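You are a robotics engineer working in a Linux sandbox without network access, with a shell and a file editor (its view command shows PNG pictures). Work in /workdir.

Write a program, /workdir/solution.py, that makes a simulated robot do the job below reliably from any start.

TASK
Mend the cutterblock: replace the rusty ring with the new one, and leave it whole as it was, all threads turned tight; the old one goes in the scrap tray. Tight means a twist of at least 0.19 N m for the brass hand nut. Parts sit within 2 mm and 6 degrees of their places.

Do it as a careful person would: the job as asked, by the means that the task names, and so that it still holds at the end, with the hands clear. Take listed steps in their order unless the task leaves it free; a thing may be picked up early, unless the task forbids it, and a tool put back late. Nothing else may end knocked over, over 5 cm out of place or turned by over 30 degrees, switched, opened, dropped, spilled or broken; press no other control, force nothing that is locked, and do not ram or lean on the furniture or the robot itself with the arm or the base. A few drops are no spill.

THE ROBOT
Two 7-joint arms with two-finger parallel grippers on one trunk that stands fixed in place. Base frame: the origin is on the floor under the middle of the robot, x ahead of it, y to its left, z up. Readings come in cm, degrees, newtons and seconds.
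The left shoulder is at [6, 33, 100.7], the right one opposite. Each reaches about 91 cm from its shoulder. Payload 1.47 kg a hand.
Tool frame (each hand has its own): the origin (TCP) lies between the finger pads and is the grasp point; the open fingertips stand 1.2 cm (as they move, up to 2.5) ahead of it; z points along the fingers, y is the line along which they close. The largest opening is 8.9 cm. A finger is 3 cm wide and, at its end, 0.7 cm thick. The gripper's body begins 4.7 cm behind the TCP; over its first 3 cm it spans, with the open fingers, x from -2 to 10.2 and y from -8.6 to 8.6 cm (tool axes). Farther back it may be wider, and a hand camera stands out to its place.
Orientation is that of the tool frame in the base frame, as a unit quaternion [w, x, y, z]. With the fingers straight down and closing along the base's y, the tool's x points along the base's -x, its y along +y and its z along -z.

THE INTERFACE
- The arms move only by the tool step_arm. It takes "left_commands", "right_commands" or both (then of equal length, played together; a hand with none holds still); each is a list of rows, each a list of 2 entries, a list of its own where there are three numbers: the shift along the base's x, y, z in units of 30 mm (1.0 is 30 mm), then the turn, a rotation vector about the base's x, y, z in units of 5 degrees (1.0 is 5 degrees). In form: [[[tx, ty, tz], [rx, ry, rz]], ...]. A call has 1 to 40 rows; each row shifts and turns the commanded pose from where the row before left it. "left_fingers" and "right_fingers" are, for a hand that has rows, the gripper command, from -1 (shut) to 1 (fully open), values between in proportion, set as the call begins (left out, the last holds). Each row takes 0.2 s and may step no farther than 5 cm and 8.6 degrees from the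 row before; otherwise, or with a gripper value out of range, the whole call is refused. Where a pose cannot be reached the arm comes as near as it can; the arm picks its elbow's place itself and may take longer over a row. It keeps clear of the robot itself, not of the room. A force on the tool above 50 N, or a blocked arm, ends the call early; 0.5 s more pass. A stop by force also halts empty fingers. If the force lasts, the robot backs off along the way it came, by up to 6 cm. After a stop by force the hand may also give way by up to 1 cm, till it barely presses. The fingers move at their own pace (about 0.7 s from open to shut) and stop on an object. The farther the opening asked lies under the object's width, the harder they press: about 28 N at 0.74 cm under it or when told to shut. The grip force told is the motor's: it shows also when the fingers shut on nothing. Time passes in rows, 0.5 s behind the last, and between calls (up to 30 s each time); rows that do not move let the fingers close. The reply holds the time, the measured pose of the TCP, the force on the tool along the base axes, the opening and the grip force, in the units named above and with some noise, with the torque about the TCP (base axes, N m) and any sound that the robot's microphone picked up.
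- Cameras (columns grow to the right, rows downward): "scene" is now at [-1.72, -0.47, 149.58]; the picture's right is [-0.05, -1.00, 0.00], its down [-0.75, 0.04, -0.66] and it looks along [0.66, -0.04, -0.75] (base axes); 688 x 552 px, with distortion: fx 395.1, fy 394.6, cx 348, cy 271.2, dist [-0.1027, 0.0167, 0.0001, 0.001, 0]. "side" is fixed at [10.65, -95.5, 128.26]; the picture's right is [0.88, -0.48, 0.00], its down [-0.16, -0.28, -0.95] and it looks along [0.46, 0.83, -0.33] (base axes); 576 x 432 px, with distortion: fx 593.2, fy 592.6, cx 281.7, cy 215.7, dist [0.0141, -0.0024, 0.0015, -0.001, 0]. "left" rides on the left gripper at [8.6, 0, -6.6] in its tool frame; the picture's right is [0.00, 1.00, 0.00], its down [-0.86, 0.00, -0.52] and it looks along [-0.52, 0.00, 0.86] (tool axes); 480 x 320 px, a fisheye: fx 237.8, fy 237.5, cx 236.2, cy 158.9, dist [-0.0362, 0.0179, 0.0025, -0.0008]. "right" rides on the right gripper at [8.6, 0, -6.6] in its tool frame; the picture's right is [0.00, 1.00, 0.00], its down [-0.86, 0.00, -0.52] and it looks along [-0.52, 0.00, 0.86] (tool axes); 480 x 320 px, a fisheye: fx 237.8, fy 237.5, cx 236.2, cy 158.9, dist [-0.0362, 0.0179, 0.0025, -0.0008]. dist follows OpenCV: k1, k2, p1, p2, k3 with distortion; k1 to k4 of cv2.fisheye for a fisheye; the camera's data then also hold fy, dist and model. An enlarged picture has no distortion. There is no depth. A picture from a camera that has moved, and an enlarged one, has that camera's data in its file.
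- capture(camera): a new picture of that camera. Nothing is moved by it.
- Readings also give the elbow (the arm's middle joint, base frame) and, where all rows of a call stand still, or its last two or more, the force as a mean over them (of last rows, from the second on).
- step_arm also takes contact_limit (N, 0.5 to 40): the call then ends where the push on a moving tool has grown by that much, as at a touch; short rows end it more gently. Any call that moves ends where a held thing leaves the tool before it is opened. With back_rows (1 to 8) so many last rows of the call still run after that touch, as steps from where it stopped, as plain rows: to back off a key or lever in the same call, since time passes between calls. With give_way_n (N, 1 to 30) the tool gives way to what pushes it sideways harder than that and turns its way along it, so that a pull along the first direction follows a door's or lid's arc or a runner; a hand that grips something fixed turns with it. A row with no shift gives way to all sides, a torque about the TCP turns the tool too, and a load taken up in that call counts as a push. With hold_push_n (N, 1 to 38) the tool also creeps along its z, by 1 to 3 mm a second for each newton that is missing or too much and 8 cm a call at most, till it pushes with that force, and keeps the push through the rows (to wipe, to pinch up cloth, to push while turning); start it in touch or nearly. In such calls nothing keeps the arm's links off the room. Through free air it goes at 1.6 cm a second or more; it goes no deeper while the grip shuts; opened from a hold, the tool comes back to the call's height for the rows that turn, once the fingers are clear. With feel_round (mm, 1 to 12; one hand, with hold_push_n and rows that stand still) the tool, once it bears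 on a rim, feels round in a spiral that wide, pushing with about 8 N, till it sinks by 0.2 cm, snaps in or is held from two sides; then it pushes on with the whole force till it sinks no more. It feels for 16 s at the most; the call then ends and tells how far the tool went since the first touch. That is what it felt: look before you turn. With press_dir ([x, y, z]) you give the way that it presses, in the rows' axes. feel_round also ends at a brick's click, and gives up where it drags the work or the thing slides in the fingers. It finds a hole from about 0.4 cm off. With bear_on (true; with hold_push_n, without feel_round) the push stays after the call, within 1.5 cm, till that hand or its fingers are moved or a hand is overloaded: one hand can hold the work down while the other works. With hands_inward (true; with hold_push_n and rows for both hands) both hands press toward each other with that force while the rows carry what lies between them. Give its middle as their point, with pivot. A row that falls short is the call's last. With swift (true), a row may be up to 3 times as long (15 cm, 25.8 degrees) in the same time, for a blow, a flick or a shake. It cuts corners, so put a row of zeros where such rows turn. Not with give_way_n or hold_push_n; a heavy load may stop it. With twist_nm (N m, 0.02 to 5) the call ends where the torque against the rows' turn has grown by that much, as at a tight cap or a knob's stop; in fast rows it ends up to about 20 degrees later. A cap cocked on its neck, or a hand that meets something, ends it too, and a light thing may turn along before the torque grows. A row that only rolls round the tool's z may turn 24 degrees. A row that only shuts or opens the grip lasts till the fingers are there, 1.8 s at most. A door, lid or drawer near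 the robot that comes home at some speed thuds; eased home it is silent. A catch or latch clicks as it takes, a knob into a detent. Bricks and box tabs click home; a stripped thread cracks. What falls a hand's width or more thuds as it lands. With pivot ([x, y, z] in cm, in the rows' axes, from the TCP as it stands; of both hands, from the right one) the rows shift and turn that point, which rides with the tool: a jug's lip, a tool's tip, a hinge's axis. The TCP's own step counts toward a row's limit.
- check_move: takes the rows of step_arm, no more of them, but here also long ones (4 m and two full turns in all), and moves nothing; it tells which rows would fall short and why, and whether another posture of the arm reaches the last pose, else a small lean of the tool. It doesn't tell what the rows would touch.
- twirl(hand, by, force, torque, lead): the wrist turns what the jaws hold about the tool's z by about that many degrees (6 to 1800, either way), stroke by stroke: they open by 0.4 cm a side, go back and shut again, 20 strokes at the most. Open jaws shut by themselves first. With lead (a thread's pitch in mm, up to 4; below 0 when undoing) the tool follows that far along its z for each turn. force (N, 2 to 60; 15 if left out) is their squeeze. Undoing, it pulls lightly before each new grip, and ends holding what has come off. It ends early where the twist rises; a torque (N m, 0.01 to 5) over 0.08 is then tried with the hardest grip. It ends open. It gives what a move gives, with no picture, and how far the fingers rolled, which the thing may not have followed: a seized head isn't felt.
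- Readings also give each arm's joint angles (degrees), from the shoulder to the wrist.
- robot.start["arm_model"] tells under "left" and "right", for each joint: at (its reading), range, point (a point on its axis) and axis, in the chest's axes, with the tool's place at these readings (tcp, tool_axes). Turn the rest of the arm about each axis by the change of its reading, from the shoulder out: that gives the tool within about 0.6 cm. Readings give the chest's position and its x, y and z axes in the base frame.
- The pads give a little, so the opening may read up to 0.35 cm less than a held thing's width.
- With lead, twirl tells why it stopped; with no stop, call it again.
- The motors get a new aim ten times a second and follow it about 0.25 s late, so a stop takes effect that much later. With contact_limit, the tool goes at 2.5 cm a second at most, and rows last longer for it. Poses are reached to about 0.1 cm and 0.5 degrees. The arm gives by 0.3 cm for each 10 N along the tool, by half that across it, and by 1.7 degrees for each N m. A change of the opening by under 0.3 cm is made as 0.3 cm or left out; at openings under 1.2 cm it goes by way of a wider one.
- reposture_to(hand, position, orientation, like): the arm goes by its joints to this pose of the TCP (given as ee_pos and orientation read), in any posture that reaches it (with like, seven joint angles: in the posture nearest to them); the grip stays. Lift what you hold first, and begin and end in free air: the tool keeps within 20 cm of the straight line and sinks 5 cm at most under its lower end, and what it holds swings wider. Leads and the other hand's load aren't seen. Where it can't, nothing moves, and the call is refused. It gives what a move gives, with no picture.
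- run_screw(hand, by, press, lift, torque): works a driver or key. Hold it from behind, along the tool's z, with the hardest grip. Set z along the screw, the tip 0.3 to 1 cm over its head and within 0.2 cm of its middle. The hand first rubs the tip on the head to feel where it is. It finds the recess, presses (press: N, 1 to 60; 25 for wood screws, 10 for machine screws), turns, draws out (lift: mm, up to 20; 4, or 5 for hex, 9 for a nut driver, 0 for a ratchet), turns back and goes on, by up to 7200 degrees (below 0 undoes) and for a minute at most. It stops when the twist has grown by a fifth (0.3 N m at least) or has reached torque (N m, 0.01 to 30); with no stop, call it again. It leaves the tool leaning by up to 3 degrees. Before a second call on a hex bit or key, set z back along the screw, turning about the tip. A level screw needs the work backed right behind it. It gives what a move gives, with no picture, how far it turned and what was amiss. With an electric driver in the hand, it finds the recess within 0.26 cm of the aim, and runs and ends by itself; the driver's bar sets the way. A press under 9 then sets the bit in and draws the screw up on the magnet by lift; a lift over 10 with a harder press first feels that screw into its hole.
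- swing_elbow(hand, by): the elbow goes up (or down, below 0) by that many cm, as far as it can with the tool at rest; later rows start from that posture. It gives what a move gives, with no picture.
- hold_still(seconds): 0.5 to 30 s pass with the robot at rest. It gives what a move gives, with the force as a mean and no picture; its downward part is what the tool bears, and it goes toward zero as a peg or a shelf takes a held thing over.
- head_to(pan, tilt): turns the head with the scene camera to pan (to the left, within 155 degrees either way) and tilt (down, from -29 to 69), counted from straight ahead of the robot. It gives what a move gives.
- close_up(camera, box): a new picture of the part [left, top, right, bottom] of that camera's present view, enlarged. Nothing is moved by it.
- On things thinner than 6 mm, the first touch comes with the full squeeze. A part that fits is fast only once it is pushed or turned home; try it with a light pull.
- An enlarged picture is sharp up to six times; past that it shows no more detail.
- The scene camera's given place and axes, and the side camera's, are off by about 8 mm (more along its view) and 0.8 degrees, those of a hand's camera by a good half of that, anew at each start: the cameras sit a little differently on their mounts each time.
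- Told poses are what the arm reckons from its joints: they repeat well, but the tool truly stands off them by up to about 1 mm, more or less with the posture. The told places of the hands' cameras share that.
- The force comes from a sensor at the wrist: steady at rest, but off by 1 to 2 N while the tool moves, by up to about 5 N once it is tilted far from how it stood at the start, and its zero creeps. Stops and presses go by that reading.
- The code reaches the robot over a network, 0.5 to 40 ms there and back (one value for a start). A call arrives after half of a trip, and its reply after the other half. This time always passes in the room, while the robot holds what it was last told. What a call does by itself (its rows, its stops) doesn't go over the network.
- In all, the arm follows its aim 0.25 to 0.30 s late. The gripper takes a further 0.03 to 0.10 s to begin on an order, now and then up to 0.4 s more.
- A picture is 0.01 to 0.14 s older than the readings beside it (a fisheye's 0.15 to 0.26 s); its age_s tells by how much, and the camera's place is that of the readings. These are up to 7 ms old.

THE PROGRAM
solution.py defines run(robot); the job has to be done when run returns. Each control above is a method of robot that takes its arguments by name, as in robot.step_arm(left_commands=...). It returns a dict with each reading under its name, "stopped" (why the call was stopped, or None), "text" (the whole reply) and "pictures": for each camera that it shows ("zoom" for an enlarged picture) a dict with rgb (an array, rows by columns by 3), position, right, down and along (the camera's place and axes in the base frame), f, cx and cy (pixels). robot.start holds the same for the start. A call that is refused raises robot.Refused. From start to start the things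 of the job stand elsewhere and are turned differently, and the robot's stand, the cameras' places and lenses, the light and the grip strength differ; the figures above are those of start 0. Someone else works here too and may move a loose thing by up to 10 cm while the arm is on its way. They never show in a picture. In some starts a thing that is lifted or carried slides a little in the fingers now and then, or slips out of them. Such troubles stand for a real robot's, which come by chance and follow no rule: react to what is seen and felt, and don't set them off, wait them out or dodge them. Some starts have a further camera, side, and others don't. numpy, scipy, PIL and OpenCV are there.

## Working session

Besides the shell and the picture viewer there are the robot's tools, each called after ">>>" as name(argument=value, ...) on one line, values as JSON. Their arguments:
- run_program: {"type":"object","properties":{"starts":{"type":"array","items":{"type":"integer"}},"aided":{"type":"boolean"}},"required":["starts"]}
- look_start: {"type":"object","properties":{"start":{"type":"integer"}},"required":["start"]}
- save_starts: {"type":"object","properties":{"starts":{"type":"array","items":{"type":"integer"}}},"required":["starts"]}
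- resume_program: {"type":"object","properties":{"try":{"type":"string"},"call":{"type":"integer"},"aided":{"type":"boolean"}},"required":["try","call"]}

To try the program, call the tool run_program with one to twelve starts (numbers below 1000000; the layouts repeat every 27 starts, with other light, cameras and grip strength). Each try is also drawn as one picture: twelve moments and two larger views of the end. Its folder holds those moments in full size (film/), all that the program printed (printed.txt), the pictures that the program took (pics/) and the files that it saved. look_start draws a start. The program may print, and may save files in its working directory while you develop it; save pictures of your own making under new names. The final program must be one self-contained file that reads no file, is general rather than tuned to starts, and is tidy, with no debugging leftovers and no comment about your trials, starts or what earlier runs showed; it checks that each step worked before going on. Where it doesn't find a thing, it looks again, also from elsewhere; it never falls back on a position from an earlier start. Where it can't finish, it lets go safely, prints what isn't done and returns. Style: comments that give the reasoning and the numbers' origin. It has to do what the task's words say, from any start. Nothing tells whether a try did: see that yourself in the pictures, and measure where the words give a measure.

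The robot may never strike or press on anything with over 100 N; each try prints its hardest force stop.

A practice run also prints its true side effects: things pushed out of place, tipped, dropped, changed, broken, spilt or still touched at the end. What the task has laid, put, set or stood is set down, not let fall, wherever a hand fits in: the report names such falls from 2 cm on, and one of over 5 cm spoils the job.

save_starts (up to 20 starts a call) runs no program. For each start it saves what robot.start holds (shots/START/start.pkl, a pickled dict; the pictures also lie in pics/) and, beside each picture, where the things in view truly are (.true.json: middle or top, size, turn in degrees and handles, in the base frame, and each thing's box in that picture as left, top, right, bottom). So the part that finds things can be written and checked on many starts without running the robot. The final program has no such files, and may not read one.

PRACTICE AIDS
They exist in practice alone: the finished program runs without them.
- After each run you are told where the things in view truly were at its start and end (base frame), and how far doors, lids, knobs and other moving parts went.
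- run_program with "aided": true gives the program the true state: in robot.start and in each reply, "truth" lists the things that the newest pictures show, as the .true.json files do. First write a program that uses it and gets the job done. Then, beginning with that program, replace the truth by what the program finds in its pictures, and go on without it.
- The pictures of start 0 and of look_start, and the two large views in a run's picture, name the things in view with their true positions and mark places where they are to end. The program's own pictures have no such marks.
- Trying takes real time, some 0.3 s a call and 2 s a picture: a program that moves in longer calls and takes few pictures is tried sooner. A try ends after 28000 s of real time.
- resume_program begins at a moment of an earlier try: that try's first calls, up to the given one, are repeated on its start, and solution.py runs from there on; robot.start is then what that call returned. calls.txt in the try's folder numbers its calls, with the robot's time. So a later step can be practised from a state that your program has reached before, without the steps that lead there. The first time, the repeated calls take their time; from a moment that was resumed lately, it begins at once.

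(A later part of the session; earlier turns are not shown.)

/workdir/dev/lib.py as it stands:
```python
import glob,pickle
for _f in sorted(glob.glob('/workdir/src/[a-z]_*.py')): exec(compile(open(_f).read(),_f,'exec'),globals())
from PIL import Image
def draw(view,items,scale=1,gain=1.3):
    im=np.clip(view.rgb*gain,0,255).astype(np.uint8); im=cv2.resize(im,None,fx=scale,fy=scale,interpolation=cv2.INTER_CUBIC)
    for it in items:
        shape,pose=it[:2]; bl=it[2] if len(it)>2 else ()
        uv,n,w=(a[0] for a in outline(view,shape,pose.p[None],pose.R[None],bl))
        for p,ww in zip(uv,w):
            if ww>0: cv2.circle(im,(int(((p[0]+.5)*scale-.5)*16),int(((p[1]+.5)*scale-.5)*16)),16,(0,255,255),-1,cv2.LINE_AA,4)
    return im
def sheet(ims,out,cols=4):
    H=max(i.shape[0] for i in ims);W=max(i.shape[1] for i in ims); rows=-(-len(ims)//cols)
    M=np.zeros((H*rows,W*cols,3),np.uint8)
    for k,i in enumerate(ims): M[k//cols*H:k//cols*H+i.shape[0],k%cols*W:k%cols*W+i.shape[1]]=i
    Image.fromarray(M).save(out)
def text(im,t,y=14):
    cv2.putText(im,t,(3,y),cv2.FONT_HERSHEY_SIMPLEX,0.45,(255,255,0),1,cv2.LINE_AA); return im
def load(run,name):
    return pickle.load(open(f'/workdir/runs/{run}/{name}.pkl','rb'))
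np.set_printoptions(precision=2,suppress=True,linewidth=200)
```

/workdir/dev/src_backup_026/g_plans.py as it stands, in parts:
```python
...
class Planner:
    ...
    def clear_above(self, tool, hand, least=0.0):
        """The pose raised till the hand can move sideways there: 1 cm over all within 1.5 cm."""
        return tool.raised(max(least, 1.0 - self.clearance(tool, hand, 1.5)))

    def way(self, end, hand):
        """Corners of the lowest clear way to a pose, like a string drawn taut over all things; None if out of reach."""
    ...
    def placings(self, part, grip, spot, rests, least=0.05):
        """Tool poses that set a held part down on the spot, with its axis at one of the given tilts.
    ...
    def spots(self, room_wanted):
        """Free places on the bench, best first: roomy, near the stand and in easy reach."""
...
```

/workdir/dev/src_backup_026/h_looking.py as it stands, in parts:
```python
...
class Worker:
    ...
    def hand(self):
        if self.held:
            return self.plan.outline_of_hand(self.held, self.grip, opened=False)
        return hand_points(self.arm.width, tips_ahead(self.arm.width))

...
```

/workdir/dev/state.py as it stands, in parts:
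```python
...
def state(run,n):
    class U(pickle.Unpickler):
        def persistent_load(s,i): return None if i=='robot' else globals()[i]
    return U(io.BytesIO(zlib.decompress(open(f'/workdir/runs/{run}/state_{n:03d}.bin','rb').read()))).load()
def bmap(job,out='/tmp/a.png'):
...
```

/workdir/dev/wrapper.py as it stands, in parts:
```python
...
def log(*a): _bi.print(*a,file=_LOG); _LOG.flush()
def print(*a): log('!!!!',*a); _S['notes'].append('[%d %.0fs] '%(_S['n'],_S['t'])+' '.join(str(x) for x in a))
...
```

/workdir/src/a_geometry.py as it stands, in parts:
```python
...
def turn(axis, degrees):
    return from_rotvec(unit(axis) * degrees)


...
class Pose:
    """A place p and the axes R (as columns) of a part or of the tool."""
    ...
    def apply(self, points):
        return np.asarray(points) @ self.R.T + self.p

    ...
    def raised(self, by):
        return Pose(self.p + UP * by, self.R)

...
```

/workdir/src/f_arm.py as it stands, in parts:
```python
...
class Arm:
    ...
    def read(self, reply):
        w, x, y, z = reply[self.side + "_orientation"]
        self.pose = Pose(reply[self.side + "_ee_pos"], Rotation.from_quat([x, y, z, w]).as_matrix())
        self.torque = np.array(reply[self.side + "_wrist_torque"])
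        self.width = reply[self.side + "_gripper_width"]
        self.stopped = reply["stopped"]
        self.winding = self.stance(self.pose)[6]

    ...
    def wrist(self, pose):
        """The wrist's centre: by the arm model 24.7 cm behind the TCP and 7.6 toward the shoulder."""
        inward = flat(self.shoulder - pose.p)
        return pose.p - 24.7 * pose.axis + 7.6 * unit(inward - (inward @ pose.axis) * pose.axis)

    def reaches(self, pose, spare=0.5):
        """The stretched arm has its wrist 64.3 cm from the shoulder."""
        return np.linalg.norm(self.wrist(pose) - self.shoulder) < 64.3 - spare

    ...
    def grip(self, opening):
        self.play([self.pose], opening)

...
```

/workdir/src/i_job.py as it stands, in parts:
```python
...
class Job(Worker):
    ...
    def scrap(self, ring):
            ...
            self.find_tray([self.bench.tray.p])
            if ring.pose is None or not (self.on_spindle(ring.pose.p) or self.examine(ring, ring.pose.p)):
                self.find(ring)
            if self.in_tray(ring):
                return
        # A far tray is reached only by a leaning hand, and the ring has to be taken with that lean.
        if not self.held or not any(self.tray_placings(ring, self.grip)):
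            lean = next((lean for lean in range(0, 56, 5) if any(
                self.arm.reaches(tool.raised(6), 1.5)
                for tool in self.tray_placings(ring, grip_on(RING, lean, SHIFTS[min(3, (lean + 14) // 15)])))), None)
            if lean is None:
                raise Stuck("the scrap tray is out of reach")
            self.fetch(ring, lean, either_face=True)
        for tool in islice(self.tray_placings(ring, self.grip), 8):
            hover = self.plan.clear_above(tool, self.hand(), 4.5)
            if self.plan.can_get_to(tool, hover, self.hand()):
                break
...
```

```bash
cd /workdir && cat dev/state.py dev/lg.sh; cut -c1-200 runs/027_start26/log.txt | sed -n 1,140p | grep -v "close_up" | head -120; ls runs/027_start26
```

```text
exec(open('/workdir/dev/lib.py').read())
import zlib,io
def state(run,n):
    class U(pickle.Unpickler):
        def persistent_load(s,i): return None if i=='robot' else globals()[i]
    return U(io.BytesIO(zlib.decompress(open(f'/workdir/runs/{run}/state_{n:03d}.bin','rb').read()))).load()
def bmap(job,out='/tmp/a.png'):
    b=job.bench; im=np.zeros(b.bare.shape+(3,),np.uint8); im[b.bare]=(0,110,0); im[b.top_mask()]=(0,170,0); im[b.to_tall==0]=(200,0,0)
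    im[b.room()>6]+=np.uint8([0,40,120])
    for p in b.lying(): im[apart(CELLS,p.pose.p)<p.shape.radius]=(200,200,200)
    im[apart(CELLS,b.stand.p)<1]=(255,255,0)
    if b.tray is not None: im[np.abs(b.outside_tray(CELLS))<.4]=(255,120,120)
    for s in job.plan.spots(9): im[apart(CELLS,s)<.8]=(255,0,255)
    im=cv2.resize(im[::-1,::-1],None,fx=3,fy=3,interpolation=0)
    if out: Image.fromarray(im).save(out)
    return im
#!/bin/bash
# lg.sh run from to : compact log between call numbers
python3 - "$@" <<'P'
import sys,re
run=sys.argv[1]; a=int(sys.argv[2]) if len(sys.argv)>2 else 0; b=int(sys.argv[3]) if len(sys.argv)>3 else 10**9; only=sys.argv[4] if len(sys.argv)>4 else None
n=0
for l in open(f'/workdir/runs/{run}/log.txt'):
    m=re.match(r'\s+#(\d+)',l)
    if m: n=int(m.group(1))
    if a<=n<=b and (not only or re.search(only,l)):
        if 'close_up' in l or ' capture ' in l: pic=n; 
        if 'close_up' in l: continue
        l=re.sub(r' J \[[^]]*\]','',l.rstrip()); l=re.sub(r'STOP stopped in (row \d+) \(left hand\): the force on the tool changed.*',r'TOUCH \1',l)
        l=l.replace("'left_fingers'",'f').replace("'contact_limit'",'cl').replace(', ',' ').replace('true tilt','tt').replace('(left hand)','')
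        l=re.sub(r' \(\d+\.\ds\)| \(cpu \d+\)','',l); l=re.sub(r' +',' ',l)
        if l.startswith(' fit'): l=' @%d'%n+l[4:]
        print(l[:210])
P
== state 0
   #1 3s 0  [37.57, 31.92, 112.51] F [-0.4, 0.1, 0.1] T [-0.02, -0.06, 0.0] w 8.88 J [62, -42, -36, 117, -24, 98, -150] 
   #2 6s reposture_to  [47.98, 37.03, 105.68] F [0.0, 0.2, 0.1] T [-0.04, -0.01, 0.0] w 8.88 J [-3, -11, -1, 114, 0, 77, 0] 
== state 2
SURVEY (cpu 2)
   #3 8s 6  [47.97, 37.02, 105.69] F [-0.1, 0.2, -0.1] T [-0.03, -0.02, 0.0] w 8.88 J [-3, -11, -1, 114, 0, 77, 0] 
   #4 9s head_to {'pan': 5, 'tilt': 47} [47.97, 37.02, 105.69] F [-0.2, 0.2, -0.2] T [-0.03, -0.04, 0.0] w 8.88 J [-3, -11, -1, 114, 0, 77, 0] 
   #5 capture scene []
   #6 15s 20 {'left_fingers': 1.0} [69.46, 24.6, 100.92] F [0.0, 0.3, -0.4] T [-0.05, -0.01, 0.01] w 8.88 J [1, 37, 11, 58, -7, 85, -126] 
   #8 capture left []
      fit measure_stand nut q 0.93 [74.66 21.66 88.84] yaw -0.2 tilt 0.0 | err [ 0.16 -0.34  0.49] yaw -0.2 true tilt 0 brass hand nut (0.7s)
   #11 19s 4 {'left_fingers': 1.0} [74.62, 21.65, 93.4] F [-0.7, 0.3, 0.2] T [-0.05, -0.1, 0.01] w 8.88 J [6, 56, 9, 38, -7, 86, -117] 
      fit measure_stand nut q 0.94 [74.73 21.78 88.82] yaw -0.2 tilt 0.0 | err [ 0.23 -0.22  0.47] yaw -0.2 true tilt 0 brass hand nut (0.3s)
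   #14 24s 17 {'left_fingers': 1.0} [74.81, 21.81, 93.42] F [0.1, 0.1, -0.1] T [-0.01, 0.02, 0.0] w 8.88 J [11, 57, -6, 35, 4, 87, -1] 
      fit measure_stand nut q 0.96 [74.62 22.14 88.81] yaw -0.3 tilt 0.0 | err [0.12 0.14 0.46] yaw -0.3 true tilt 0 brass hand nut (0.3s)
   #17 30s 17 {'left_fingers': 1.0} [74.69, 22.2, 93.45] F [0.0, 0.1, 0.3] T [-0.01, -0.01, 0.01] w 8.88 J [16, 57, -20, 37, 17, 87, 114] 
      fit measure_stand nut q 0.98 [74.32 21.86 88.81] yaw -0.2 tilt 0.0 | err [-0.18 -0.14  0.46] yaw -0.2 true tilt 0 brass hand nut (0.5s)
   #20 33s 2 {'left_fingers': -1.0} [74.57, 21.93, 93.2] F [-0.2, -0.3, -0.1] T [0.04, -0.02, 0.0] w 0.0 J [16, 56, -21, 39, 17, 86, 114] 
   #21 37s 21 {'contact_limit': 5.0} [74.55, 21.97, 91.49] F [-0.4, 0.0, 0.7] T [-0.01, -0.01, 0.0] w 0.0 J [17, 55, -21, 43, 17, 82, 114] STOP stopped in row 17 (left hand): the force on the tool cha
   #22 38s 2  [74.56, 21.88, 93.22] F [-0.1, -0.1, 0.2] T [0.02, -0.03, 0.0] w 0.0 J [17, 55, -21, 41, 17, 84, 114] 
      fit_box q 0.84 [74.51 21.76 74.04] yaw 91 plate
FIND_TRAY (cpu 6)
   #23 42s 14 {'left_fingers': 1.0} [59.05, -2.75, 101.01] F [0.1, 0.3, 0.0] T [-0.05, 0.01, 0.0] w 8.88 J [40, 36, -10, 58, 6, 85, 87] 
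   #25 capture left []
      fit_box q 0.95 [ 70.9  -11.35  74.04] yaw 77 [([71.0, -11.7, 74.4], -103.0)]
FIND new ring (cpu 7)
   #26 46s 9 {'left_fingers': 1.0} [64.78, 7.5, 101.03] F [-0.2, 0.2, -0.1] T [-0.02, -0.03, 0.0] w 8.88 J [31, 37, -13, 58, 8, 85, 86] 
   #28 capture left []
      fit examine ring q 0.90 [70.51  4.85 74.72] yaw 4.5 tilt 0.2 | err [ 0.11 -0.15  0.02] yaw -0.5 true tilt 0 ring (1.0s)
== state 30
PARK nut (cpu 8)
PICK nut (cpu 8)
UNSCREW nut (cpu 8)
   #32 53s 11 {'left_fingers': 0.24} [74.43, 21.81, 93.71] F [0.0, 0.3, 0.2] T [-0.04, -0.01, 0.01] w 5.49 J [17, 51, -14, 47, 6, 80, 67] 
      fit inspect nut q 0.98 [74.56 21.9  88.43] yaw 0.1 tilt 0.4 | err [ 0.06 -0.1   0.08] yaw 0.1 true tilt 0 brass hand nut (0.4s)
   #36 55s 2  [74.49, 21.7, 93.61] F [-0.1, 0.2, 0.2] T [-0.04, -0.01, 0.0] w 5.49 J [17, 51, -14, 46, 6, 80, 67] 
   #37 58s 9 {'contact_limit': 6} [74.45, 21.69, 90.11] F [0.0, -0.1, 0.1] T [0.01, 0.0, 0.01] w 5.49 J [18, 51, -14, 53, 6, 74, 67] 
   #38 58s 1 {'left_fingers': 0.24} [74.47, 21.71, 90.16] F [-0.2, 0.3, 0.2] T [-0.05, -0.05, 0.0] w 5.49 J [18, 51, -14, 53, 6, 74, 67] 
   #39 61s 9  [74.49, 21.72, 90.1] F [-0.1, -0.2, 0.2] T [0.03, 0.0, 0.0] w 5.49 J [2, 53, 19, 50, -20, 77, -131] 
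      fit inspect nut q 0.93 [74.53 21.94 88.45] yaw 0.3 tilt 0.1 | err [ 0.03 -0.06  0.1 ] yaw 0.3 true tilt 0 brass hand nut (0.4s)
   #42 64s 2  [74.62, 22.01, 90.08] F [0.0, 0.1, 0.2] T [0.01, -0.01, 0.01] w 5.49 J [0, 55, 20, 47, -17, 79, -133] 
   #43 65s 1 {'left_fingers': -1.0} [74.64, 21.97, 90.09] F [-0.2, 0.0, -0.1] T [-0.02, -0.02, 0.01] w 4.2 J [0, 55, 20, 47, -17, 79, -133] 
   #44 68s 12  [74.61, 21.73, 90.24] F [1.3, -2.4, 0.4] T [-0.26, 0.21, -0.02] w 4.2 J [18, 55, -21, 45, 17, 80, 133] 
   #45 69s 1 {'left_fingers': 0.24} [74.62, 21.98, 90.2] F [-0.1, 0.0, 0.1] T [0.01, -0.03, 0.0] w 5.49 J [18, 55, -21, 45, 17, 80, 133] 
   #46 73s 12  [74.64, 21.97, 90.27] F [-0.1, 0.2, 0.0] T [-0.03, -0.03, 0.0] w 5.49 J [0, 55, 20, 45, -17, 81, -133] 
      fit inspect nut q 0.90 [74.54 21.93 88.61] yaw -80.0 tilt 0.2 | err [ 0.04 -0.07  0.06] yaw 0.0 true tilt 0 brass hand nut (0.3s)
   #49 75s 2  [74.5, 21.94, 90.47] F [0.0, 0.0, 0.1] T [0.0, 0.0, 0.0] w 5.49 J [0, 55, 21, 46, -17, 80, -133] 
   #50 77s 1 {'left_fingers': -1.0} [74.52, 21.9, 90.47] F [1.3, -2.3, 1.5] T [0.04, 0.03, 0.01] w 4.12 J [0, 55, 21, 46, -17, 80, -133] 
   #51 80s 12  [74.49, 21.86, 90.63] F [1.1, -2.4, 1.5] T [-0.01, 0.04, 0.01] w 4.12 J [18, 54, -20, 47, 17, 80, 133] 
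   #52 81s 1 {'left_fingers': 0.24} [74.51, 21.94, 90.48] F [-0.1, -0.1, -0.1] T [0.02, -0.03, 0.01] w 5.49 J [18, 54, -20, 47, 17, 79, 133] 
   #53 84s 12  [74.51, 21.99, 90.59] F [0.1, 0.1, -0.2] T [-0.01, -0.01, 0.01] w 5.49 J [0, 54, 19, 46, -15, 80, -134] 
      fit inspect nut q 0.89 [74.55 21.94 88.73] yaw -160.3 tilt 0.2 | err [ 0.05 -0.06 -0.02] yaw -0.3 true tilt 0 brass hand nut (0.5s)
   #56 86s 2  [74.52, 21.97, 90.55] F [0.0, 0.0, 0.1] T [0.01, 0.0, 0.0] w 5.49 J [0, 54, 19, 46, -15, 80, -134] 
   #57 88s 1 {'left_fingers': -1.0} [74.54, 21.92, 90.58] F [-0.3, 0.2, 2.1] T [-0.02, -0.02, 0.03] w 4.2 J [0, 55, 19, 46, -16, 80, -134] 
   #58 90s 12  [74.54, 21.81, 90.71] F [1.1, -1.6, 2.6] T [-0.13, 0.02, -0.02] w 4.2 J [18, 55, -22, 45, 18, 81, 133] 
   #59 91s 1 {'left_fingers': 0.24} [74.53, 21.91, 90.6] F [0.0, 0.2, 0.1] T [-0.03, 0.0, 0.0] w 5.52 J [18, 55, -22, 45, 18, 81, 133] 
   #60 94s 12  [74.57, 21.98, 90.65] F [0.1, -0.2, 0.0] T [0.03, 0.01, 0.01] w 5.52 J [0, 55, 20, 45, -17, 81, -134] 
      fit inspect nut q 0.92 [74.58 21.96 88.9 ] yaw 119.3 tilt 0.2 | err [ 0.08 -0.04  0.05] yaw 0.3 true tilt 0 brass hand nut (0.5s)
   #63 97s 2  [74.58, 21.96, 90.68] F [0.0, -0.1, -0.1] T [0.02, 0.01, 0.01] w 5.52 J [0, 56, 20, 43, -17, 82, -134] 
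   #64 98s 1 {'left_fingers': -1.0} [74.6, 21.94, 90.68] F [0.2, -0.2, -0.1] T [0.01, 0.01, 0.0] w 4.12 J [0, 56, 20, 43, -17, 82, -134] 
   #65 101s 12  [74.59, 21.79, 90.82] F [0.5, -1.7, -0.2] T [-0.19, 0.0, -0.03] w 4.12 J [17, 56, -19, 43, 17, 82, 134] 
   #66 102s 1 {'left_fingers': 0.24} [74.57, 21.92, 90.8] F [-0.2, 0.1, -0.2] T [-0.01, -0.04, 0.0] w 5.49 J [17, 55, -19, 44, 17, 82, 134] 
   #67 105s 12  [74.55, 21.88, 90.77] F [-0.2, -0.1, -0.3] T [0.01, -0.02, 0.0] w 5.49 J [0, 56, 21, 43, -17, 82, -134] 
      fit inspect nut q 0.94 [74.54 21.93 89.08] yaw 39.7 tilt 0.2 | err [ 0.04 -0.07  0.03] yaw -0.3 true tilt 0 brass hand nut (0.5s)
   #70 107s 2  [74.53, 21.99, 90.95] F [0.2, 0.1, -0.3] T [-0.01, 0.03, 0.01] w 5.49 J [0, 55, 21, 45, -18, 81, -133] 
   #71 108s 1 {'left_fingers': -1.0} [74.56, 21.94, 90.92] F [-0.1, 0.0, 0.2] T [0.0, -0.02, -0.02] w 4.2 J [0, 55, 21, 45, -18, 81, -133] 
   #72 111s 12  [74.55, 21.81, 91.07] F [-0.4, -2.9, 0.0] T [-0.03, -0.08, -0.01] w 4.2 J [17, 55, -19, 45, 16, 81, 134] 
   #73 112s 1 {'left_fingers': 0.24} [74.52, 21.94, 91.04] F [0.0, -0.1, 0.0] T [0.03, 0.0, 0.0] w 5.52 J [17, 55, -20, 44, 16, 81, 134] 
   #74 115s 12  [74.54, 21.96, 91.04] F [-0.1, -0.2, 0.4] T [0.03, -0.03, 0.01] w 5.52 J [0, 55, 21, 44, -18, 82, -134] 
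      fit inspect nut q 0.95 [74.56 21.94 89.21] yaw -40.4 tilt 0.2 | err [ 0.06 -0.06  0.06] yaw -0.4 true tilt 0 brass hand nut (0.4s)
   #77 118s 2  [74.54, 21.96, 90.97] F [-0.2, -0.1, -0.3] T [0.01, -0.04, 0.01] w 5.52 J [0, 54, 21, 46, -18, 80, -133] 
   #78 119s 1 {'left_fingers': -1.0} [74.55, 21.92, 90.99] F [0.1, -0.2, 0.0] T [0.02, -0.01, 0.01] w 4.17 J [0, 54, 21, 46, -18, 80, -133] 
   #79 122s 12  [74.56, 21.79, 91.13] F [-2.0, -1.6, -0.1] T [-0.16, 0.1, -0.02] w 4.17 J [17, 56, -20, 43, 16, 82, 134] 
   #80 124s 6 {'contact_limit': 6} [74.55, 21.79, 91.13] F [1.5, -2.4, -0.6] T [-0.12, 0.1, 0.01] w 4.17 J [17, 55, -20, 43, 16, 82, 134] STOP stopped in row 6 (left hand): the force on the tool chang
   #81 125s 1 {'left_fingers': 0.24} [74.56, 21.96, 91.16] F [0.0, 0.1, 0.3] T [-0.01, -0.01, 0.0] w 5.49 J [18, 54, -20, 46, 16, 81, 134] 
   #82 128s 12  [74.59, 21.96, 91.2] F [-0.1, 0.0, -0.1] T [0.01, -0.02, 0.01] w 5.49 J [0, 55, 22, 45, -18, 81, -133] 
      fit inspect nut q 0.95 [74.56 21.93 89.37] yaw -120.0 tilt 0.1 | err [ 0.06 -0.07  0.02] yaw 0.0 true tilt 0 brass hand nut (0.3s)
   #85 130s 2  [74.51, 21.88, 91.18] F [-0.2, 0.0, -0.2] T [0.0, -0.03, 0.0] w 5.49 J [0, 55, 21, 45, -18, 81, -133] 
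   #86 132s 1 {'left_fingers': -1.0} [74.5, 21.88, 91.11] F [1.0, -0.1, -0.2] T [-0.01, 0.02, 0.0] w 4.17 J [0, 55, 21, 45, -18, 81, -133] 
   #87 135s 12  [74.51, 21.9, 91.23] F [0.1, -0.3, -0.4] T [0.01, -0.02, 0.01] w 4.17 J [17, 55, -19, 44, 16, 82, 134] 
   #88 136s 6 {'contact_limit': 6} [74.51, 21.87, 91.99] F [-0.1, -0.1, -1.4] T [0.02, -0.02, 0.01] w 4.17 J [17, 55, -19, 42, 16, 83, 134] 
   #89 138s 4 {'contact_limit': 12} [74.54, 21.9, 93.96] F [-0.2, -0.2, -1.5] T [0.04, -0.03, 0.01] w 4.17 J [15, 57, -19, 35, 16, 88, 135] 
SET_DOWN (cpu 12)
!!!! Trying again: there is no place for the nut
BACK_OFF (cpu 14)
   #90 140s 1 {'contact_limit': 12} [74.55, 21.9, 93.94] F [0.1, 0.1, -1.4] T [-0.01, 0.0, 0.01] w 4.17 J [15, 57, -19, 35, 16, 88, 135] 
PARK nut (cpu 14)
SET_DOWN (cpu 14)
!!!! Trying again: there is no place for the nut
BACK_OFF (cpu 16)
   #91 143s 1 {'contact_limit': 12} [74.55, 21.9, 93.94] F [0.0, -0.1, -1.3] T [0.02, -0.01, 0.0] w 4.17 J [15, 57, -19, 35, 16, 88, 135] 
PARK nut (cpu 16)
SET_DOWN (cpu 16)
!!!! Trying again: there is no place for the nut
BACK_OFF (cpu 18)
   #92 146s 1 {'contact_limit': 12} [74.55, 21.9, 93.94] F [-0.1, -0.2, -1.5] T [0.05, -0.03, 0.01] w 4.17 J [15, 57, -19, 35, 16, 88, 135] 
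PARK nut (cpu 18)
SET_DOWN (cpu 18)
!!!! Trying again: there is no place for the nut
BACK_OFF (cpu 20)
   #93 149s 1 {'contact_limit': 12} [74.55, 21.9, 93.94] F [-0.1, 0.1, -1.6] T [-0.01, -0.02, 0.01] w 4.17 J [15, 57, -19, 35, 16, 88, 135] 
PARK nut (cpu 20)
SET_DOWN (cpu 20)
!!!! Trying again: there is no place for the nut
BACK_OFF (cpu 22)
   #94 151s 1 {'contact_limit': 12} [74.55, 21.9, 93.94] F [-0.2, -0.2, -1.5] T [0.03, -0.03, 0.0] w 4.17 J [15, 57, -19, 35, 16, 88, 135] 
PARK nut (cpu 22)
SET_DOWN (cpu 22)
!!!! Trying again: there is no place for the nut
BACK_OFF (cpu 24)
   #95 154s 1 {'contact_limit': 12} [74.55, 21.9, 93.94] F [-0.1, -0.1, -1.4] T [0.01, -0.02, 0.01] w 4.17 J [15, 57, -19, 35, 16, 88, 135] 
PARK nut (cpu 24)
SET_DOWN (cpu 24)
!!!! Trying again: there is no place for the nut
BACK_OFF (cpu 26)
   #96 156s 1 {'contact_limit': 12} [74.55, 21.9, 93.94] F [-0.2, 0.0, -1.2] T [0.01, -0.04, 0.01] w 4.17 J [15, 57, -19, 35, 16, 88, 135] 
PARK nut (cpu 26)
SET_DOWN (cpu 26)
!!!! Trying again: there is no place for the nut
BACK_OFF (cpu 28)
calls.txt
film
film.png
fits.pkl
log.txt
order.txt
pics
printed.txt
solution.py
state_000.bin
state_002.bin
state_030.bin
state_097.bin
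state_113.bin
```

```bash
cd /workdir && python3 dev/stats.py 027
```

```text
WRONG 027_start17 30 examine ring q 0.50 [ 22.94 -13.83  -4.87] tilt 49/0 dy -73.0
LOW 027_start19 229 inspect ring q 0.68
LOW 027_start19 241 measure_base ring q 0.68
LOW 027_start19 244 measure_base ring q 0.68
WRONG 027_start24 169 inspect ring q 0.58 [-0.04 -0.12  0.03] tilt 9/0 dy 0.5
examine          ring     n= 25 q min 0.84 med 0.88 max err [0.21 0.19 0.22 1.67 0.93]
inspect          bearing  n= 33 q min 0.94 med 0.96 max err [0.18 0.12 0.14 0.61 0.  ]
inspect          collar   n= 33 q min 0.80 med 0.89 max err [ 0.18  0.13  0.14  0.56 50.05]
inspect          nut      n=184 q min 0.88 med 0.96 max err [0.15 0.15 0.19 0.47 0.99]
inspect          ring     n= 77 q min 0.68 med 0.84 max err [0.15 0.14 0.16 1.1  1.08]
measure_base     bearing  n= 11 q min 0.96 med 0.97 max err [0.13 0.11 0.12 0.   0.  ]
measure_base     collar   n= 11 q min 0.74 med 0.79 max err [0.15 0.15 0.12 0.   4.1 ]
measure_base     ring     n= 67 q min 0.68 med 0.81 max err [0.14 0.13 0.12 0.   1.08]
measure_grip     bearing  n= 22 q min 0.92 med 0.94 max err [0.14 0.13 0.15 0.56 0.  ]
measure_grip     collar   n= 23 q min 0.85 med 0.91 max err [ 0.16  0.15  0.13  0.61 52.08]
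measure_grip     nut      n= 22 q min 0.86 med 0.94 max err [0.14 0.15 0.11 0.69 0.7 ]
measure_grip     ring     n= 58 q min 0.71 med 0.84 max err [0.18 0.14 0.18 0.72 0.99]
measure_stand    nut      n= 48 q min 0.92 med 0.95 max err [0.73 0.6  0.68 0.   0.69]
```

```bash
cd /workdir && cat > /tmp/t.py <<'EOF'
exec(open('/workdir/dev/state.py').read())
job=state('027_start26',97)
im=bmap(job,None)
import glob
P=sorted(glob.glob('/workdir/runs/027_start26/pics/*.png')); print([p.split('/')[-1] for p in P[:14]])
pl=job.plan
print(job.arm.shoulder, job.arm.pose.p, job.grip.p)
for spot in pl.spots(9):
    T=list(pl.placings(job.held,job.grip,spot,[0]))
    print(spot,len(T))
    for tool in T[:2]:
        hover=pl.clear_above(tool,job.hand(),6); print('   ',hover.p,job.arm.reaches(hover),pl.way(hover,job.hand()) is not None)
print(pl.clear_above(job.arm.pose,job.hand()).p)
Image.fromarray(im).save('/tmp/a.png')
EOF
python3 /tmp/t.py
```

```text
['000_left.png', '000_right.png', '000_scene.png', '000_side.png', '006_scene.png', '010_left.png', '012_zoom.png', '016_zoom.png', '020_zoom.png', '024_zoom.png', '032_left.png', '036_left.png', '038_zoom.png', '043_zoom.png']
[  5.99  33.   100.7 ] [74.55 21.9  93.94] [-0.08  0.    1.74]
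[65.   37.5  74.04] 19
    [64.93 37.55 82.88] True False
    [64.95 37.56 82.88] True False
[67.   43.5  74.04] 19
    [66.93 43.54 82.88] True False
    [66.94 43.56 82.88] True False
[61.   33.   74.04] 19
    [60.94 33.05 82.88] True False
    [60.95 33.07 82.88] True False
[61.   11.   74.04] 19
    [60.96 11.07 82.88] True False
    [60.98 11.08 82.88] True False
[61.5  46.   74.04] 19
    [61.43 46.04 82.88] True False
    [61.44 46.05 82.88] True False
[65.5  50.5  74.04] 19
    [65.43 50.53 82.88] True False
    [65.44 50.55 82.88] True False
[74.55 21.9  93.94]
```

View /tmp/a.png

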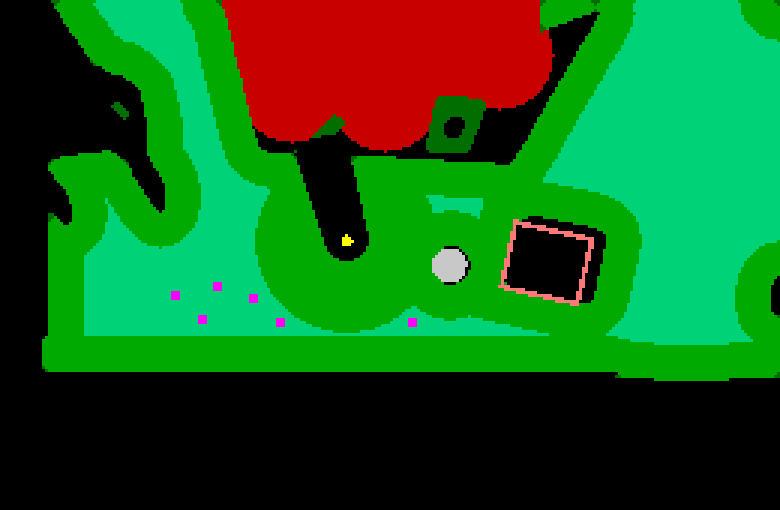

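```bash
cd /workdir && cat dev/lib.py | head -40; ls dev; python3 - <<'EOF'
import json,glob,pickle,numpy as np
np.set_printoptions(precision=2,suppress=True,linewidth=200)
for s in range(27):
    T=json.load(open(sorted(glob.glob(f'/workdir/shots/{s}/pics/*scene*.true.json')+glob.glob(f'/workdir/shots/{s}/*scene*.true.json'))[0]))
    T=T if isinstance(T,list) else T.get('things',T)
    nut=[t for t in T if 'nut' in t['name']]
    st=pickle.load(open(f'/workdir/shots/{s}/start.pkl','rb'))
    print(s,nut[0]['centre'] if nut else None, st['chest position'], np.hypot(nut[0]['centre'][0]-6,nut[0]['centre'][1]-33).round(1) if nut else None)
m=st['arm_model']['left']
for k in m: print(k,np.array(m[k]))
EOF
```

```text
import glob,pickle
for _f in sorted(glob.glob('/workdir/src/[a-z]_*.py')): exec(compile(open(_f).read(),_f,'exec'),globals())
from PIL import Image
def draw(view,items,scale=1,gain=1.3):
    im=np.clip(view.rgb*gain,0,255).astype(np.uint8); im=cv2.resize(im,None,fx=scale,fy=scale,interpolation=cv2.INTER_CUBIC)
    for it in items:
        shape,pose=it[:2]; bl=it[2] if len(it)>2 else ()
        uv,n,w=(a[0] for a in outline(view,shape,pose.p[None],pose.R[None],bl))
        for p,ww in zip(uv,w):
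            if ww>0: cv2.circle(im,(int(((p[0]+.5)*scale-.5)*16),int(((p[1]+.5)*scale-.5)*16)),16,(0,255,255),-1,cv2.LINE_AA,4)
    return im
def sheet(ims,out,cols=4):
    H=max(i.shape[0] for i in ims);W=max(i.shape[1] for i in ims); rows=-(-len(ims)//cols)
    M=np.zeros((H*rows,W*cols,3),np.uint8)
    for k,i in enumerate(ims): M[k//cols*H:k//cols*H+i.shape[0],k%cols*W:k%cols*W+i.shape[1]]=i
    Image.fromarray(M).save(out)
def text(im,t,y=14):
    cv2.putText(im,t,(3,y),cv2.FONT_HERSHEY_SIMPLEX,0.45,(255,255,0),1,cv2.LINE_AA); return im
def load(run,name):
    return pickle.load(open(f'/workdir/runs/{run}/{name}.pkl','rb'))
np.set_printoptions(precision=2,suppress=True,linewidth=200)
base.py
build.py
calib0.py
calib1.py
cols.py
dims.py
dims2.py
e_break.py
e_dogs.py
e_flip.py
e_ins.py
e_moved.py
e_scrap.py
kin.py
layouts.py
lg.sh
lib.py
mont.py
mounts013.pkl
multi.py
rect.py
src_backup_026
state.py
stats.py
views.py
wrapper.py
0 [69.5, 17.0, 88.1] [-0.01, 0.0, 100.7] 65.5
1 [69.5, 12.0, 88.1] [-0.02, 0.0, 100.71] 66.9
2 [69.5, 12.0, 88.1] [0.01, -0.01, 100.7] 66.9
3 [74.5, 27.0, 88.1] [0.01, -0.0, 100.72] 68.8
4 [69.5, 17.0, 88.1] [-0.0, -0.0, 100.72] 65.5
5 [69.5, 17.0, 88.1] [0.01, -0.01, 100.71] 65.5
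6 [69.5, 12.0, 88.1] [0.01, 0.01, 100.68] 66.9
7 [69.5, 22.0, 88.1] [0.0, -0.01, 100.71] 64.4
8 [69.5, 17.0, 88.1] [0.01, -0.0, 100.7] 65.5
9 [69.5, 7.0, 88.1] [-0.02, 0.01, 100.7] 68.6
10 [69.5, 22.0, 88.1] [-0.01, 0.02, 100.72] 64.4
11 [69.5, 12.0, 88.1] [-0.01, -0.02, 100.71] 66.9
12 [69.5, 27.0, 88.1] [0.02, 0.0, 100.7] 63.8
13 [69.5, 17.0, 88.1] [0.01, 0.0, 100.7] 65.5
14 [74.5, 22.0, 88.1] [0.0, 0.0, 100.69] 69.4
15 [69.5, 17.0, 88.1] [0.01, -0.01, 100.72] 65.5
16 [69.5, 7.0, 88.1] [0.0, -0.0, 100.7] 68.6
17 [74.5, 22.0, 88.1] [-0.0, 0.0, 100.68] 69.4
18 [69.5, 27.0, 88.1] [0.0, 0.01, 100.72] 63.8
19 [69.5, 7.0, 88.1] [-0.01, -0.01, 100.69] 68.6
20 [69.5, 17.0, 88.1] [-0.0, 0.01, 100.71] 65.5
21 [69.5, 22.0, 88.1] [0.03, -0.01, 100.69] 64.4
22 [69.5, 22.0, 88.1] [0.01, 0.0, 100.71] 64.4
23 [69.5, 22.0, 88.1] [-0.0, 0.01, 100.7] 64.4
24 [69.5, 12.0, 88.1] [0.01, 0.0, 100.7] 66.9
25 [74.5, 22.0, 88.1] [0.01, -0.03, 100.71] 69.4
26 [74.5, 22.0, 88.1] [-0.01, 0.0, 100.7] 69.4
at [  62.5   -42.88  -36.67  117.11  -24.18   98.71 -150.06]
range [[-175.  175.]
 [-116.  118.]
 [-175.  175.]
 [  -3.  181.]
 [-175.  175.]
 [ -95.  178.]
 [-175.  175.]]
point [[ 6.   33.    0.  ]
 [ 6.   33.    0.  ]
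 [-3.21 50.68 21.47]
 [ 1.   49.39 24.34]
 [30.99 35.79 36.52]
 [30.99 35.79 36.52]
 [37.57 31.97 26.83]]
axis [[ 0.    0.   -1.  ]
 [ 0.89  0.46  0.  ]
 [ 0.31 -0.6  -0.73]
 [ 0.51  0.76 -0.41]
 [-0.86  0.49 -0.15]
 [ 0.5   0.87 -0.  ]
 [ 0.    0.    1.  ]]
slides [False False False False False False False]
tcp [37.56 31.95 11.85]
tool_axes [[-1.  0.  0.]
 [ 0.  1. -0.]
 [-0. -0. -1.]]
```

```bash
cd /workdir && cat dev/kin.py | head -40; cat > /tmp/t.py <<'EOF'
exec(open('/workdir/dev/lib.py').read())
st=pickle.load(open('/workdir/shots/26/start.pkl','rb')); m=st['arm_model']['left']
at,P,A=np.array(m['at']),np.array(m['point']),np.array(m['axis'])
def fk(q,pts):
    T=Pose([0,0,0])
    out=[]
    for i in range(7):
        R=turn(A[i],q[i]-at[i]); T=T@Pose(P[i]-R@P[i],R); out.append(T)
    return out
for j4 in (0,10,20,25,30,35,40,45,50):
    q=at.copy(); q[3]=j4; T=fk(q,None); print(j4,np.linalg.norm(T[3].apply(P[4])-P[0]).round(2))
print(np.array(m['tcp'])-P[4])
# reach margin over the runs
import re
for r in ('027_start17','027_start25','027_start26','027_start19'):
    rows=[]
    for l in open(f'/workdir/runs/{r}/log.txt'):
        g=re.search(r'#(\d+) .*?\[([-\d., ]+)\] F .* J \[([-\d, ]+)\]',l)
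        if g: rows.append((int(g[3].split(',')[3]),int(g[1]),g[2]))
    print(r,sorted(rows)[:5])
EOF
python3 /tmp/t.py
```

```text
import numpy as np, pickle
from scipy.spatial.transform import Rotation as Rot
from scipy.optimize import least_squares
def fk(m,q):
    R=np.eye(3);t=np.zeros(3); pts=[]
    for i in range(7):
        a=np.array(m['axis'][i]);a/=np.linalg.norm(a);p=np.array(m['point'][i])
        Ri=Rot.from_rotvec(a*np.radians(q[i]-m['at'][i])).as_matrix()
        pts.append(R@p+t)
        t=R@(p-Ri@p)+t;R=R@Ri
    return R@np.array(m['tcp'])+t+[0,0,100.7], R@np.array(m['tool_axes']).T, np.array(pts)+[0,0,100.7]
if __name__=='__main__':
    st=pickle.load(open('shots/0/start.pkl','rb'))
    m=st['arm_model']['left']
    print(fk(m,[37.3, 34.3, -32.8, 74.1, 18.2, 76.8, -175.1]))
    for q4 in range(-3,60,4):
        q=list(m['at']);q[3]=q4
        p,R,pts=fk(m,q); print(q4,np.linalg.norm(pts[4]-pts[0]))
    p,R,pts=fk(m,m['at']); print(pts[6]-pts[5],p-pts[5])
0 63.59
10 64.47
20 64.86
25 64.87
30 64.75
35 64.52
40 64.16
45 63.68
50 63.09
[  6.57  -3.84 -24.67]
027_start17 [(39, 14, '74.87, 22.68, 92.51'), (39, 91, '74.51, 22.1, 93.97'), (40, 11, '74.82, 22.52, 92.57'), (41, 140, '74.45, 22.04, 93.0'), (41, 162, '74.4, 21.97, 93.05')]
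027_start25 [(39, 90, '74.38, 21.92, 93.9'), (40, 14, '74.45, 21.77, 93.16'), (40, 17, '74.43, 22.11, 93.14'), (40, 20, '74.45, 21.96, 92.9'), (40, 334, '74.47, 21.97, 93.7')]
027_start26 [(31, 116, '74.61, 21.87, 94.85'), (35, 14, '74.81, 21.81, 93.42'), (35, 89, '74.54, 21.9, 93.96'), (35, 90, '74.55, 21.9, 93.94'), (35, 91, '74.55, 21.9, 93.94')]
027_start19 [(44, 89, '69.58, 6.95, 94.01'), (45, 11, '69.75, 6.69, 93.02'), (45, 14, '69.78, 6.67, 93.02'), (45, 36, '69.5, 6.9, 93.67'), (45, 339, '69.48, 6.94, 93.79')]
```

```bash
cd /workdir && cat > dev/sub.py <<'EOF'
def sub(f,a,b):
    f='/workdir/src/'+f; s=open(f).read(); assert s.count(a)==1,(f,a,s.count(a)); open(f,'w').write(s.replace(a,b))
EOF
grep -n "reaches(" src/*.py; python3 - <<'EOF'
exec(open('/workdir/dev/sub.py').read())
sub('f_arm.py','''        """The stretched arm has its wrist 64.3 cm from the shoulder."""
        return np.linalg.norm(self.wrist(pose) - self.shoulder) < 64.3 - spare''','''        """By the arm model, the stretched arm has its wrist 64.9 cm from the shoulder."""
        return np.linalg.norm(self.wrist(pose) - self.shoulder) < 64.9 - spare''')
sub('f_arm.py','def reaches(self, pose, spare=0.5):','def reaches(self, pose, spare=0.6):')
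sub('i_job.py','self.arm.reaches(tool.raised(6), 1.5)','self.arm.reaches(tool.raised(6), 2.0)')
EOF
cat > /tmp/t.py <<'EOF'
exec(open('/workdir/dev/state.py').read())
job=state('027_start26',97)
pl=job.plan
for spot in pl.spots(9):
    T=list(pl.placings(job.held,job.grip,spot,[0]))
    for tool in T[:2]:
        hover=pl.clear_above(tool,job.hand(),6); print('   ',hover.p,job.arm.reaches(hover),pl.way(hover,job.hand()) is not None)
EOF
python3 /tmp/t.py; dev/lg.sh 027_start24 160 215; dev/lg.sh 027_start23 145 175
```

```text
src/f_arm.py:75:    def reaches(self, pose, spare=0.5):
src/g_plans.py:58:        return corners + [end] if all(self.arm.reaches(corner, 0) for corner in corners) else None
src/g_plans.py:61:        corners = self.arm.reaches(hover) and self.way(hover, hand)
src/g_plans.py:72:        if lean > MOST_LEAN or not self.arm.reaches(tool):
src/i_job.py:259:                self.arm.reaches(tool.raised(6), 1.5)
    [64.93 37.55 82.88] True True
    [64.95 37.56 82.88] True True
    [66.93 43.54 82.88] True True
    [66.94 43.56 82.88] True True
    [60.94 33.05 82.88] True True
    [60.95 33.07 82.88] True True
    [60.96 11.07 82.88] True True
    [60.98 11.08 82.88] True True
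    [61.43 46.04 82.88] True True
    [61.44 46.05 82.88] True True
    [65.43 50.53 82.88] True True
    [65.44 50.55 82.88] True True
 #160 242s 15 {f: 1.0} [69.56 11.85 92.95] F [0.0 -0.4 0.2] T [0.07 0.01 0.0] w 8.83
 @162 measure_base ring q 0.82 [69.57 11.9 82.51] yaw 30.1 tilt 0.0 | err [ 0.07 -0.1 0.01] yaw 0.1 tt 0 rusty ring
== state 162
SCRAP rusty ring
FIND_TRAY
 #163 247s 14 {f: 1.0} [55.12 -7.91 101.05] F [-0.2 -0.4 0.5] T [0.06 -0.03 0.0] w 8.83
 #165 capture left []
 @165_box q 0.94 [ 66.39 -18.53 74.01] yaw 85 [([66.4 -18.2 74.4] -96.0)]
PICK rusty ring 25 True
 #167 253s 15 {f: 0.6} [69.97 11.98 88.19] F [-0.5 -0.4 0.5] T [0.06 -0.05 0.02] w 7.15
 @169 inspect ring q 0.58 [69.43 11.86 82.53] yaw 30.5 tilt 9.0 | err [-0.04 -0.12 0.03] yaw 0.5 tt 0 rusty ring
 #171 256s 3 [69.75 12.14 88.0] F [-0.3 -0.6 0.3] T [0.09 -0.04 0.02] w 7.15
 #172 258s 9 {cl: 6} [69.86 12.05 84.46] F [-0.3 -0.5 0.7] T [0.06 -0.05 0.01] w 7.15
 #173 260s 1 {f: -1.0} [69.88 12.12 84.53] F [-1.2 2.1 0.8] T [0.05 0.01 0.0] w 5.71
 #174 264s 16 {cl: 12} [69.87 11.98 92.17] F [-0.4 -0.6 -2.1] T [0.09 -0.05 0.02] w 5.71
 #176 269s 23 [66.56 -18.45 81.61] F [-0.1 -1.2 -1.6] T [0.18 0.03 0.08] w 5.71
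 #178 capture left []
 @180 measure_grip ring q 0.86 [ 66.52 -18.5 79.55] yaw -10.2 tilt 8.8 | err [-0.01 -0.1 -0.05] yaw -0.2 tt 9 rusty ring
!!!! Trying again: the rusty ring has slid in the fingers
BACK_OFF
 #181 273s 1 {cl: 12} [66.56 -18.45 81.62] F [-0.1 -1.1 -1.8] T [0.16 0.02 0.07] w 5.71
SCRAP rusty ring
 @183 measure_grip ring q 0.85 [ 66.51 -18.5 79.54] yaw -10.2 tilt 8.7 | err [-0.02 -0.09 -0.06] yaw -0.2 tt 9 rusty ring
SET_DOWN (0 180 90)
 #185 282s 31 [66.14 50.18 82.78] F [-0.2 -0.3 -2.1] T [0.05 -0.03 0.02] w 5.71
 #187 capture left []
 @189 measure_grip ring q 0.74 [65.88 49.92 80.74] yaw 46.6 tilt 0.2 | err [-0.02 -0.08 -0.06] yaw -0.4 tt 0 rusty ring
 #190 288s 14 {cl: 5} [66.27 50.35 77.48] F [-0.4 -0.5 -2.0] T [0.08 -0.05 0.01] w 5.71
 #191 291s 17 {cl: 5} [66.29 50.38 76.74] F [0.1 -0.3 -0.5] T [0.05 0.0 0.02] w 5.71 TOUCH row 12
 #192 292s 1 {f: 0.6} [66.3 50.36 76.74] F [-0.3 -0.5 0.3] T [0.07 -0.03 0.01] w 7.08
 #193 293s 2 [66.3 50.37 80.24] F [-0.3 -0.4 0.1] T [0.06 -0.03 0.02] w 7.08
PICK rusty ring 25 True
 #195 295s 7 {f: 0.6} [66.29 50.29 80.45] F [-0.4 -0.6 0.2] T [0.08 -0.04 0.03] w 7.08
 @197 inspect ring q 0.83 [66.04 50.02 74.68] yaw 46.6 tilt 0.4 | err [ 0.04 -0.08 -0.02] yaw -0.4 tt 0 rusty ring
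 #199 299s 2 [66.31 50.19 80.42] F [-0.4 -0.9 0.5] T [0.12 -0.03 0.03] w 7.08
 #200 301s 9 {cl: 6} [66.32 50.26 76.87] F [-0.3 -0.3 0.1] T [0.04 -0.02 0.01] w 7.08
 #201 303s 1 {f: -1.0} [66.34 50.21 76.88] F [-0.5 -0.8 0.6] T [0.08 0.01 0.02] w 5.8
 #202 304s 4 {cl: 12} [66.28 50.21 78.88] F [-0.3 -0.5 -2.0] T [0.07 -0.04 0.02] w 5.8
 #204 312s 35 [66.71 -18.72 81.76] F [-0.2 -0.9 -1.6] T [0.14 0.0 0.06] w 5.8
 #206 capture left []
 @208 measure_grip ring q 0.86 [ 66.48 -18.67 79.57] yaw -15.0 tilt 0.4 | err [ 0.08 -0.07 -0.03] yaw 0.0 tt 0 rusty ring
 #209 318s 10 {cl: 5} [66.78 -18.72 77.96] F [-0.3 -1.1 -1.4] T [0.18 -0.02 0.08] w 5.8
 #210 320s 16 {cl: 5} [66.7 -18.79 77.27] F [0.1 -1.0 -0.6] T [0.12 0.02 0.06] w 5.8 TOUCH row 11
 #211 321s 1 {f: 0.6} [66.7 -18.79 77.27] F [-0.3 -1.1 0.5] T [0.17 -0.01 0.08] w 7.12
 #212 323s 2 [66.72 -18.74 80.78] F [-0.4 -1.3 0.3] T [0.2 -0.03 0.1] w 7.12
 @214 inspect ring q 0.88 [ 66.41 -18.73 75.07] yaw -15.4 tilt 0.2 | err [ 0.01 -0.13 -0.03] yaw 0.6 tt 0 rusty ring
== state 214
PUT_ON new ring
PICK new ring 0 False
 #146 219s 2 [69.52 22.03 89.08] F [0.5 -0.3 0.1] T [0.05 0.06 0.0] w 7.08
 #147 222s 9 {cl: 6} [69.53 22.04 85.74] F [0.6 -0.2 0.1] T [0.04 0.07 0.0] w 7.08
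 #148 224s 1 {f: -1.0} [69.51 22.04 85.69] F [0.1 -0.1 -0.2] T [0.02 0.03 0.01] w 5.8
 #149 227s 13 {cl: 12} [69.49 22.07 91.93] F [0.6 -0.2 -2.2] T [0.04 0.09 0.0] w 5.8
SET_DOWN
 #151 230s 13 [54.54 28.44 82.49] F [0.5 -0.2 -2.3] T [0.04 0.07 0.0] w 5.8
 #153 capture left []
 @155 measure_grip ring q 0.84 [54.56 28.48 80.68] yaw 49.4 tilt 0.2 | err [ 0.06 0.08 -0.02] yaw -0.6 tt 0 ring
 #156 235s 14 {cl: 5} [54.52 28.52 80.46] F [-0.2 0.0 -0.3] T [0.02 0.01 0.01] w 0.71 STOP stopped in row 6 : the held thing left the tool; the commanded pose is now the measured one
!!!! Trying again: the ring slipped out of the fingers
BACK_OFF
 #157 236s 1 {f: 0.24} [54.5 28.54 80.5] F [0.2 -0.1 -0.1] T [0.03 0.02 0.0] w 5.52
 #158 237s 1 {cl: 12} [54.5 28.54 80.5] F [0.3 -0.1 0.0] T [0.03 0.04 0.0] w 5.52
PARK ring
FIND ring
 #159 240s 11 {f: 1.0} [54.56 28.98 100.98] F [0.5 -0.1 -0.2] T [0.04 0.06 0.01] w 8.88
 #161 capture left []
 @163 examine ring q 0.85 [54.56 28.6 74.92] yaw 52.1 tilt 1.4 | err [0.06 0.19 0.22] yaw 0.1 tt 0 ring
== state 163
 #164 246s 11 {f: 1.0} [69.52 22.06 92.95] F [0.4 -0.2 -0.2] T [0.05 0.05 0.01] w 8.88
 @166 measure_base ring q 0.78 [69.52 22.06 82.51] yaw 30.1 tilt 0.0 | err [0.02 0.06 0.01] yaw 0.1 tt 0 rusty ring
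== state 166
SCRAP rusty ring
FIND_TRAY
 #167 251s 11 {f: 1.0} [64.0 5.96 101.02] F [0.4 -0.1 -0.2] T [0.03 0.06 0.0] w 8.88
 #169 capture left []
 @169_box q 0.99 [70.36 2.48 74.01] yaw 46 [([70.5 2.1 74.4] -134.0)]
PICK rusty ring 5 True
 #171 257s 14 {f: 0.6} [69.4 21.97 87.77] F [0.3 -0.2 -0.1] T [0.03 0.03 0.01] w 7.08
 @173 inspect ring q 0.71 [69.49 22.08 82.49] yaw 29.9 tilt 0.2 | err [-0.01 0.08 -0.01] yaw -0.1 tt 0 rusty ring
 #175 260s 2 [69.36 22.03 87.78] F [0.4 -0.3 -0.2] T [0.05 0.05 0.01] w 7.08
```

```bash
cd /workdir && cat dev/multi.py dev/views.py | head -70; python3 dev/multi.py 027_24:162,169 027_19:229,241 2 520
```

```text
"""multi.py run:pic run:pic ... [cols]"""
import sys
exec(open('/workdir/dev/views.py').read().split("if __name__")[0])
ims=[]; args=[a for a in sys.argv[1:] if ':' in a]; rest=[int(a) for a in sys.argv[1:] if ':' not in a]
cols=rest[0] if rest else 4; size=rest[1] if len(rest)>1 else 480
for a in args:
    run,ns=a.split(':'); run=run.replace('_','_start') if 'start' not in run else run; F=fits(run)
    for n in map(int,ns.split(',')):
        fs=[f for f in F if f['pic']==n]
        if fs:
            im=draw(view_of(run,fs[0]),[(SH[f['shape']],Pose(*f['pose']),blockers_of(f)) for f in fs],1,1.2); t=' '.join('%s %.2f'%(f['shape'],f['q']) for f in fs)
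        else: im=np.array(Image.open(picfile(run,n)).convert('RGB')); t=''
        k=min(1,size/max(im.shape[:2])); ims.append(text(cv2.resize(im,None,fx=k,fy=k,interpolation=cv2.INTER_AREA),'%s:%d %s'%(run.split('start')[1],n,t)))
sheet(ims,'/tmp/a.png',min(cols,len(ims)))
"""views.py run [pic numbers...] : the program's pictures with the fitted outlines"""
import sys,os,json
exec(open('/workdir/dev/lib.py').read())
SH=dict(ring=RING,collar=COLLAR,bearing=BEARING,nut=NUT)
def fits(run): return pickle.load(open(f'/workdir/runs/{run}/fits.pkl','rb'))
def picfile(run,n):
    order=eval(open(f'/workdir/runs/{run}/order.txt').read())
    files=sorted((f for f in glob.glob(f'/workdir/runs/{run}/pics/*.png') if not os.path.basename(f).startswith('000_')),key=lambda f:int(os.path.basename(f).split('_')[0]))
    return files[len(files)-len(order)+order.index(n)]
def view_of(run,f):
    v=View(dict(f['data'],rgb=np.array(Image.open(picfile(run,f['pic'])).convert('RGB')))); v.camera=Pose(*f['camera']); v.bench_tone=f['tone']; return v
def blockers_of(f): return [(Pose(*b[0]),)+b[1:] for b in f['blockers']]
if __name__=='__main__':
    run=sys.argv[1]; F=fits(run); ims=[]
    nums=[int(a) for a in sys.argv[2:]] or sorted({f['pic'] for f in F})
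    for n in nums:
        fs=[f for f in F if f['pic']==n]
        if fs:
            im=draw(view_of(run,fs[0]),[(SH[f['shape']],Pose(*f['pose']),blockers_of(f)) for f in fs],1,1.2)
            t='%d '%n+' '.join('%s %.2f'%(f['shape'],f['q']) for f in fs)
        else: im=np.array(Image.open(picfile(run,n)).convert('RGB')); t=str(n)
        k=min(1,(480 if len(nums)<=12 else 320)/max(im.shape[:2])); ims.append(text(cv2.resize(im,None,fx=k,fy=k,interpolation=cv2.INTER_AREA),t))
    sheet(ims,'/tmp/a.png',min(len(ims),4 if len(nums)<=12 else 6))
```

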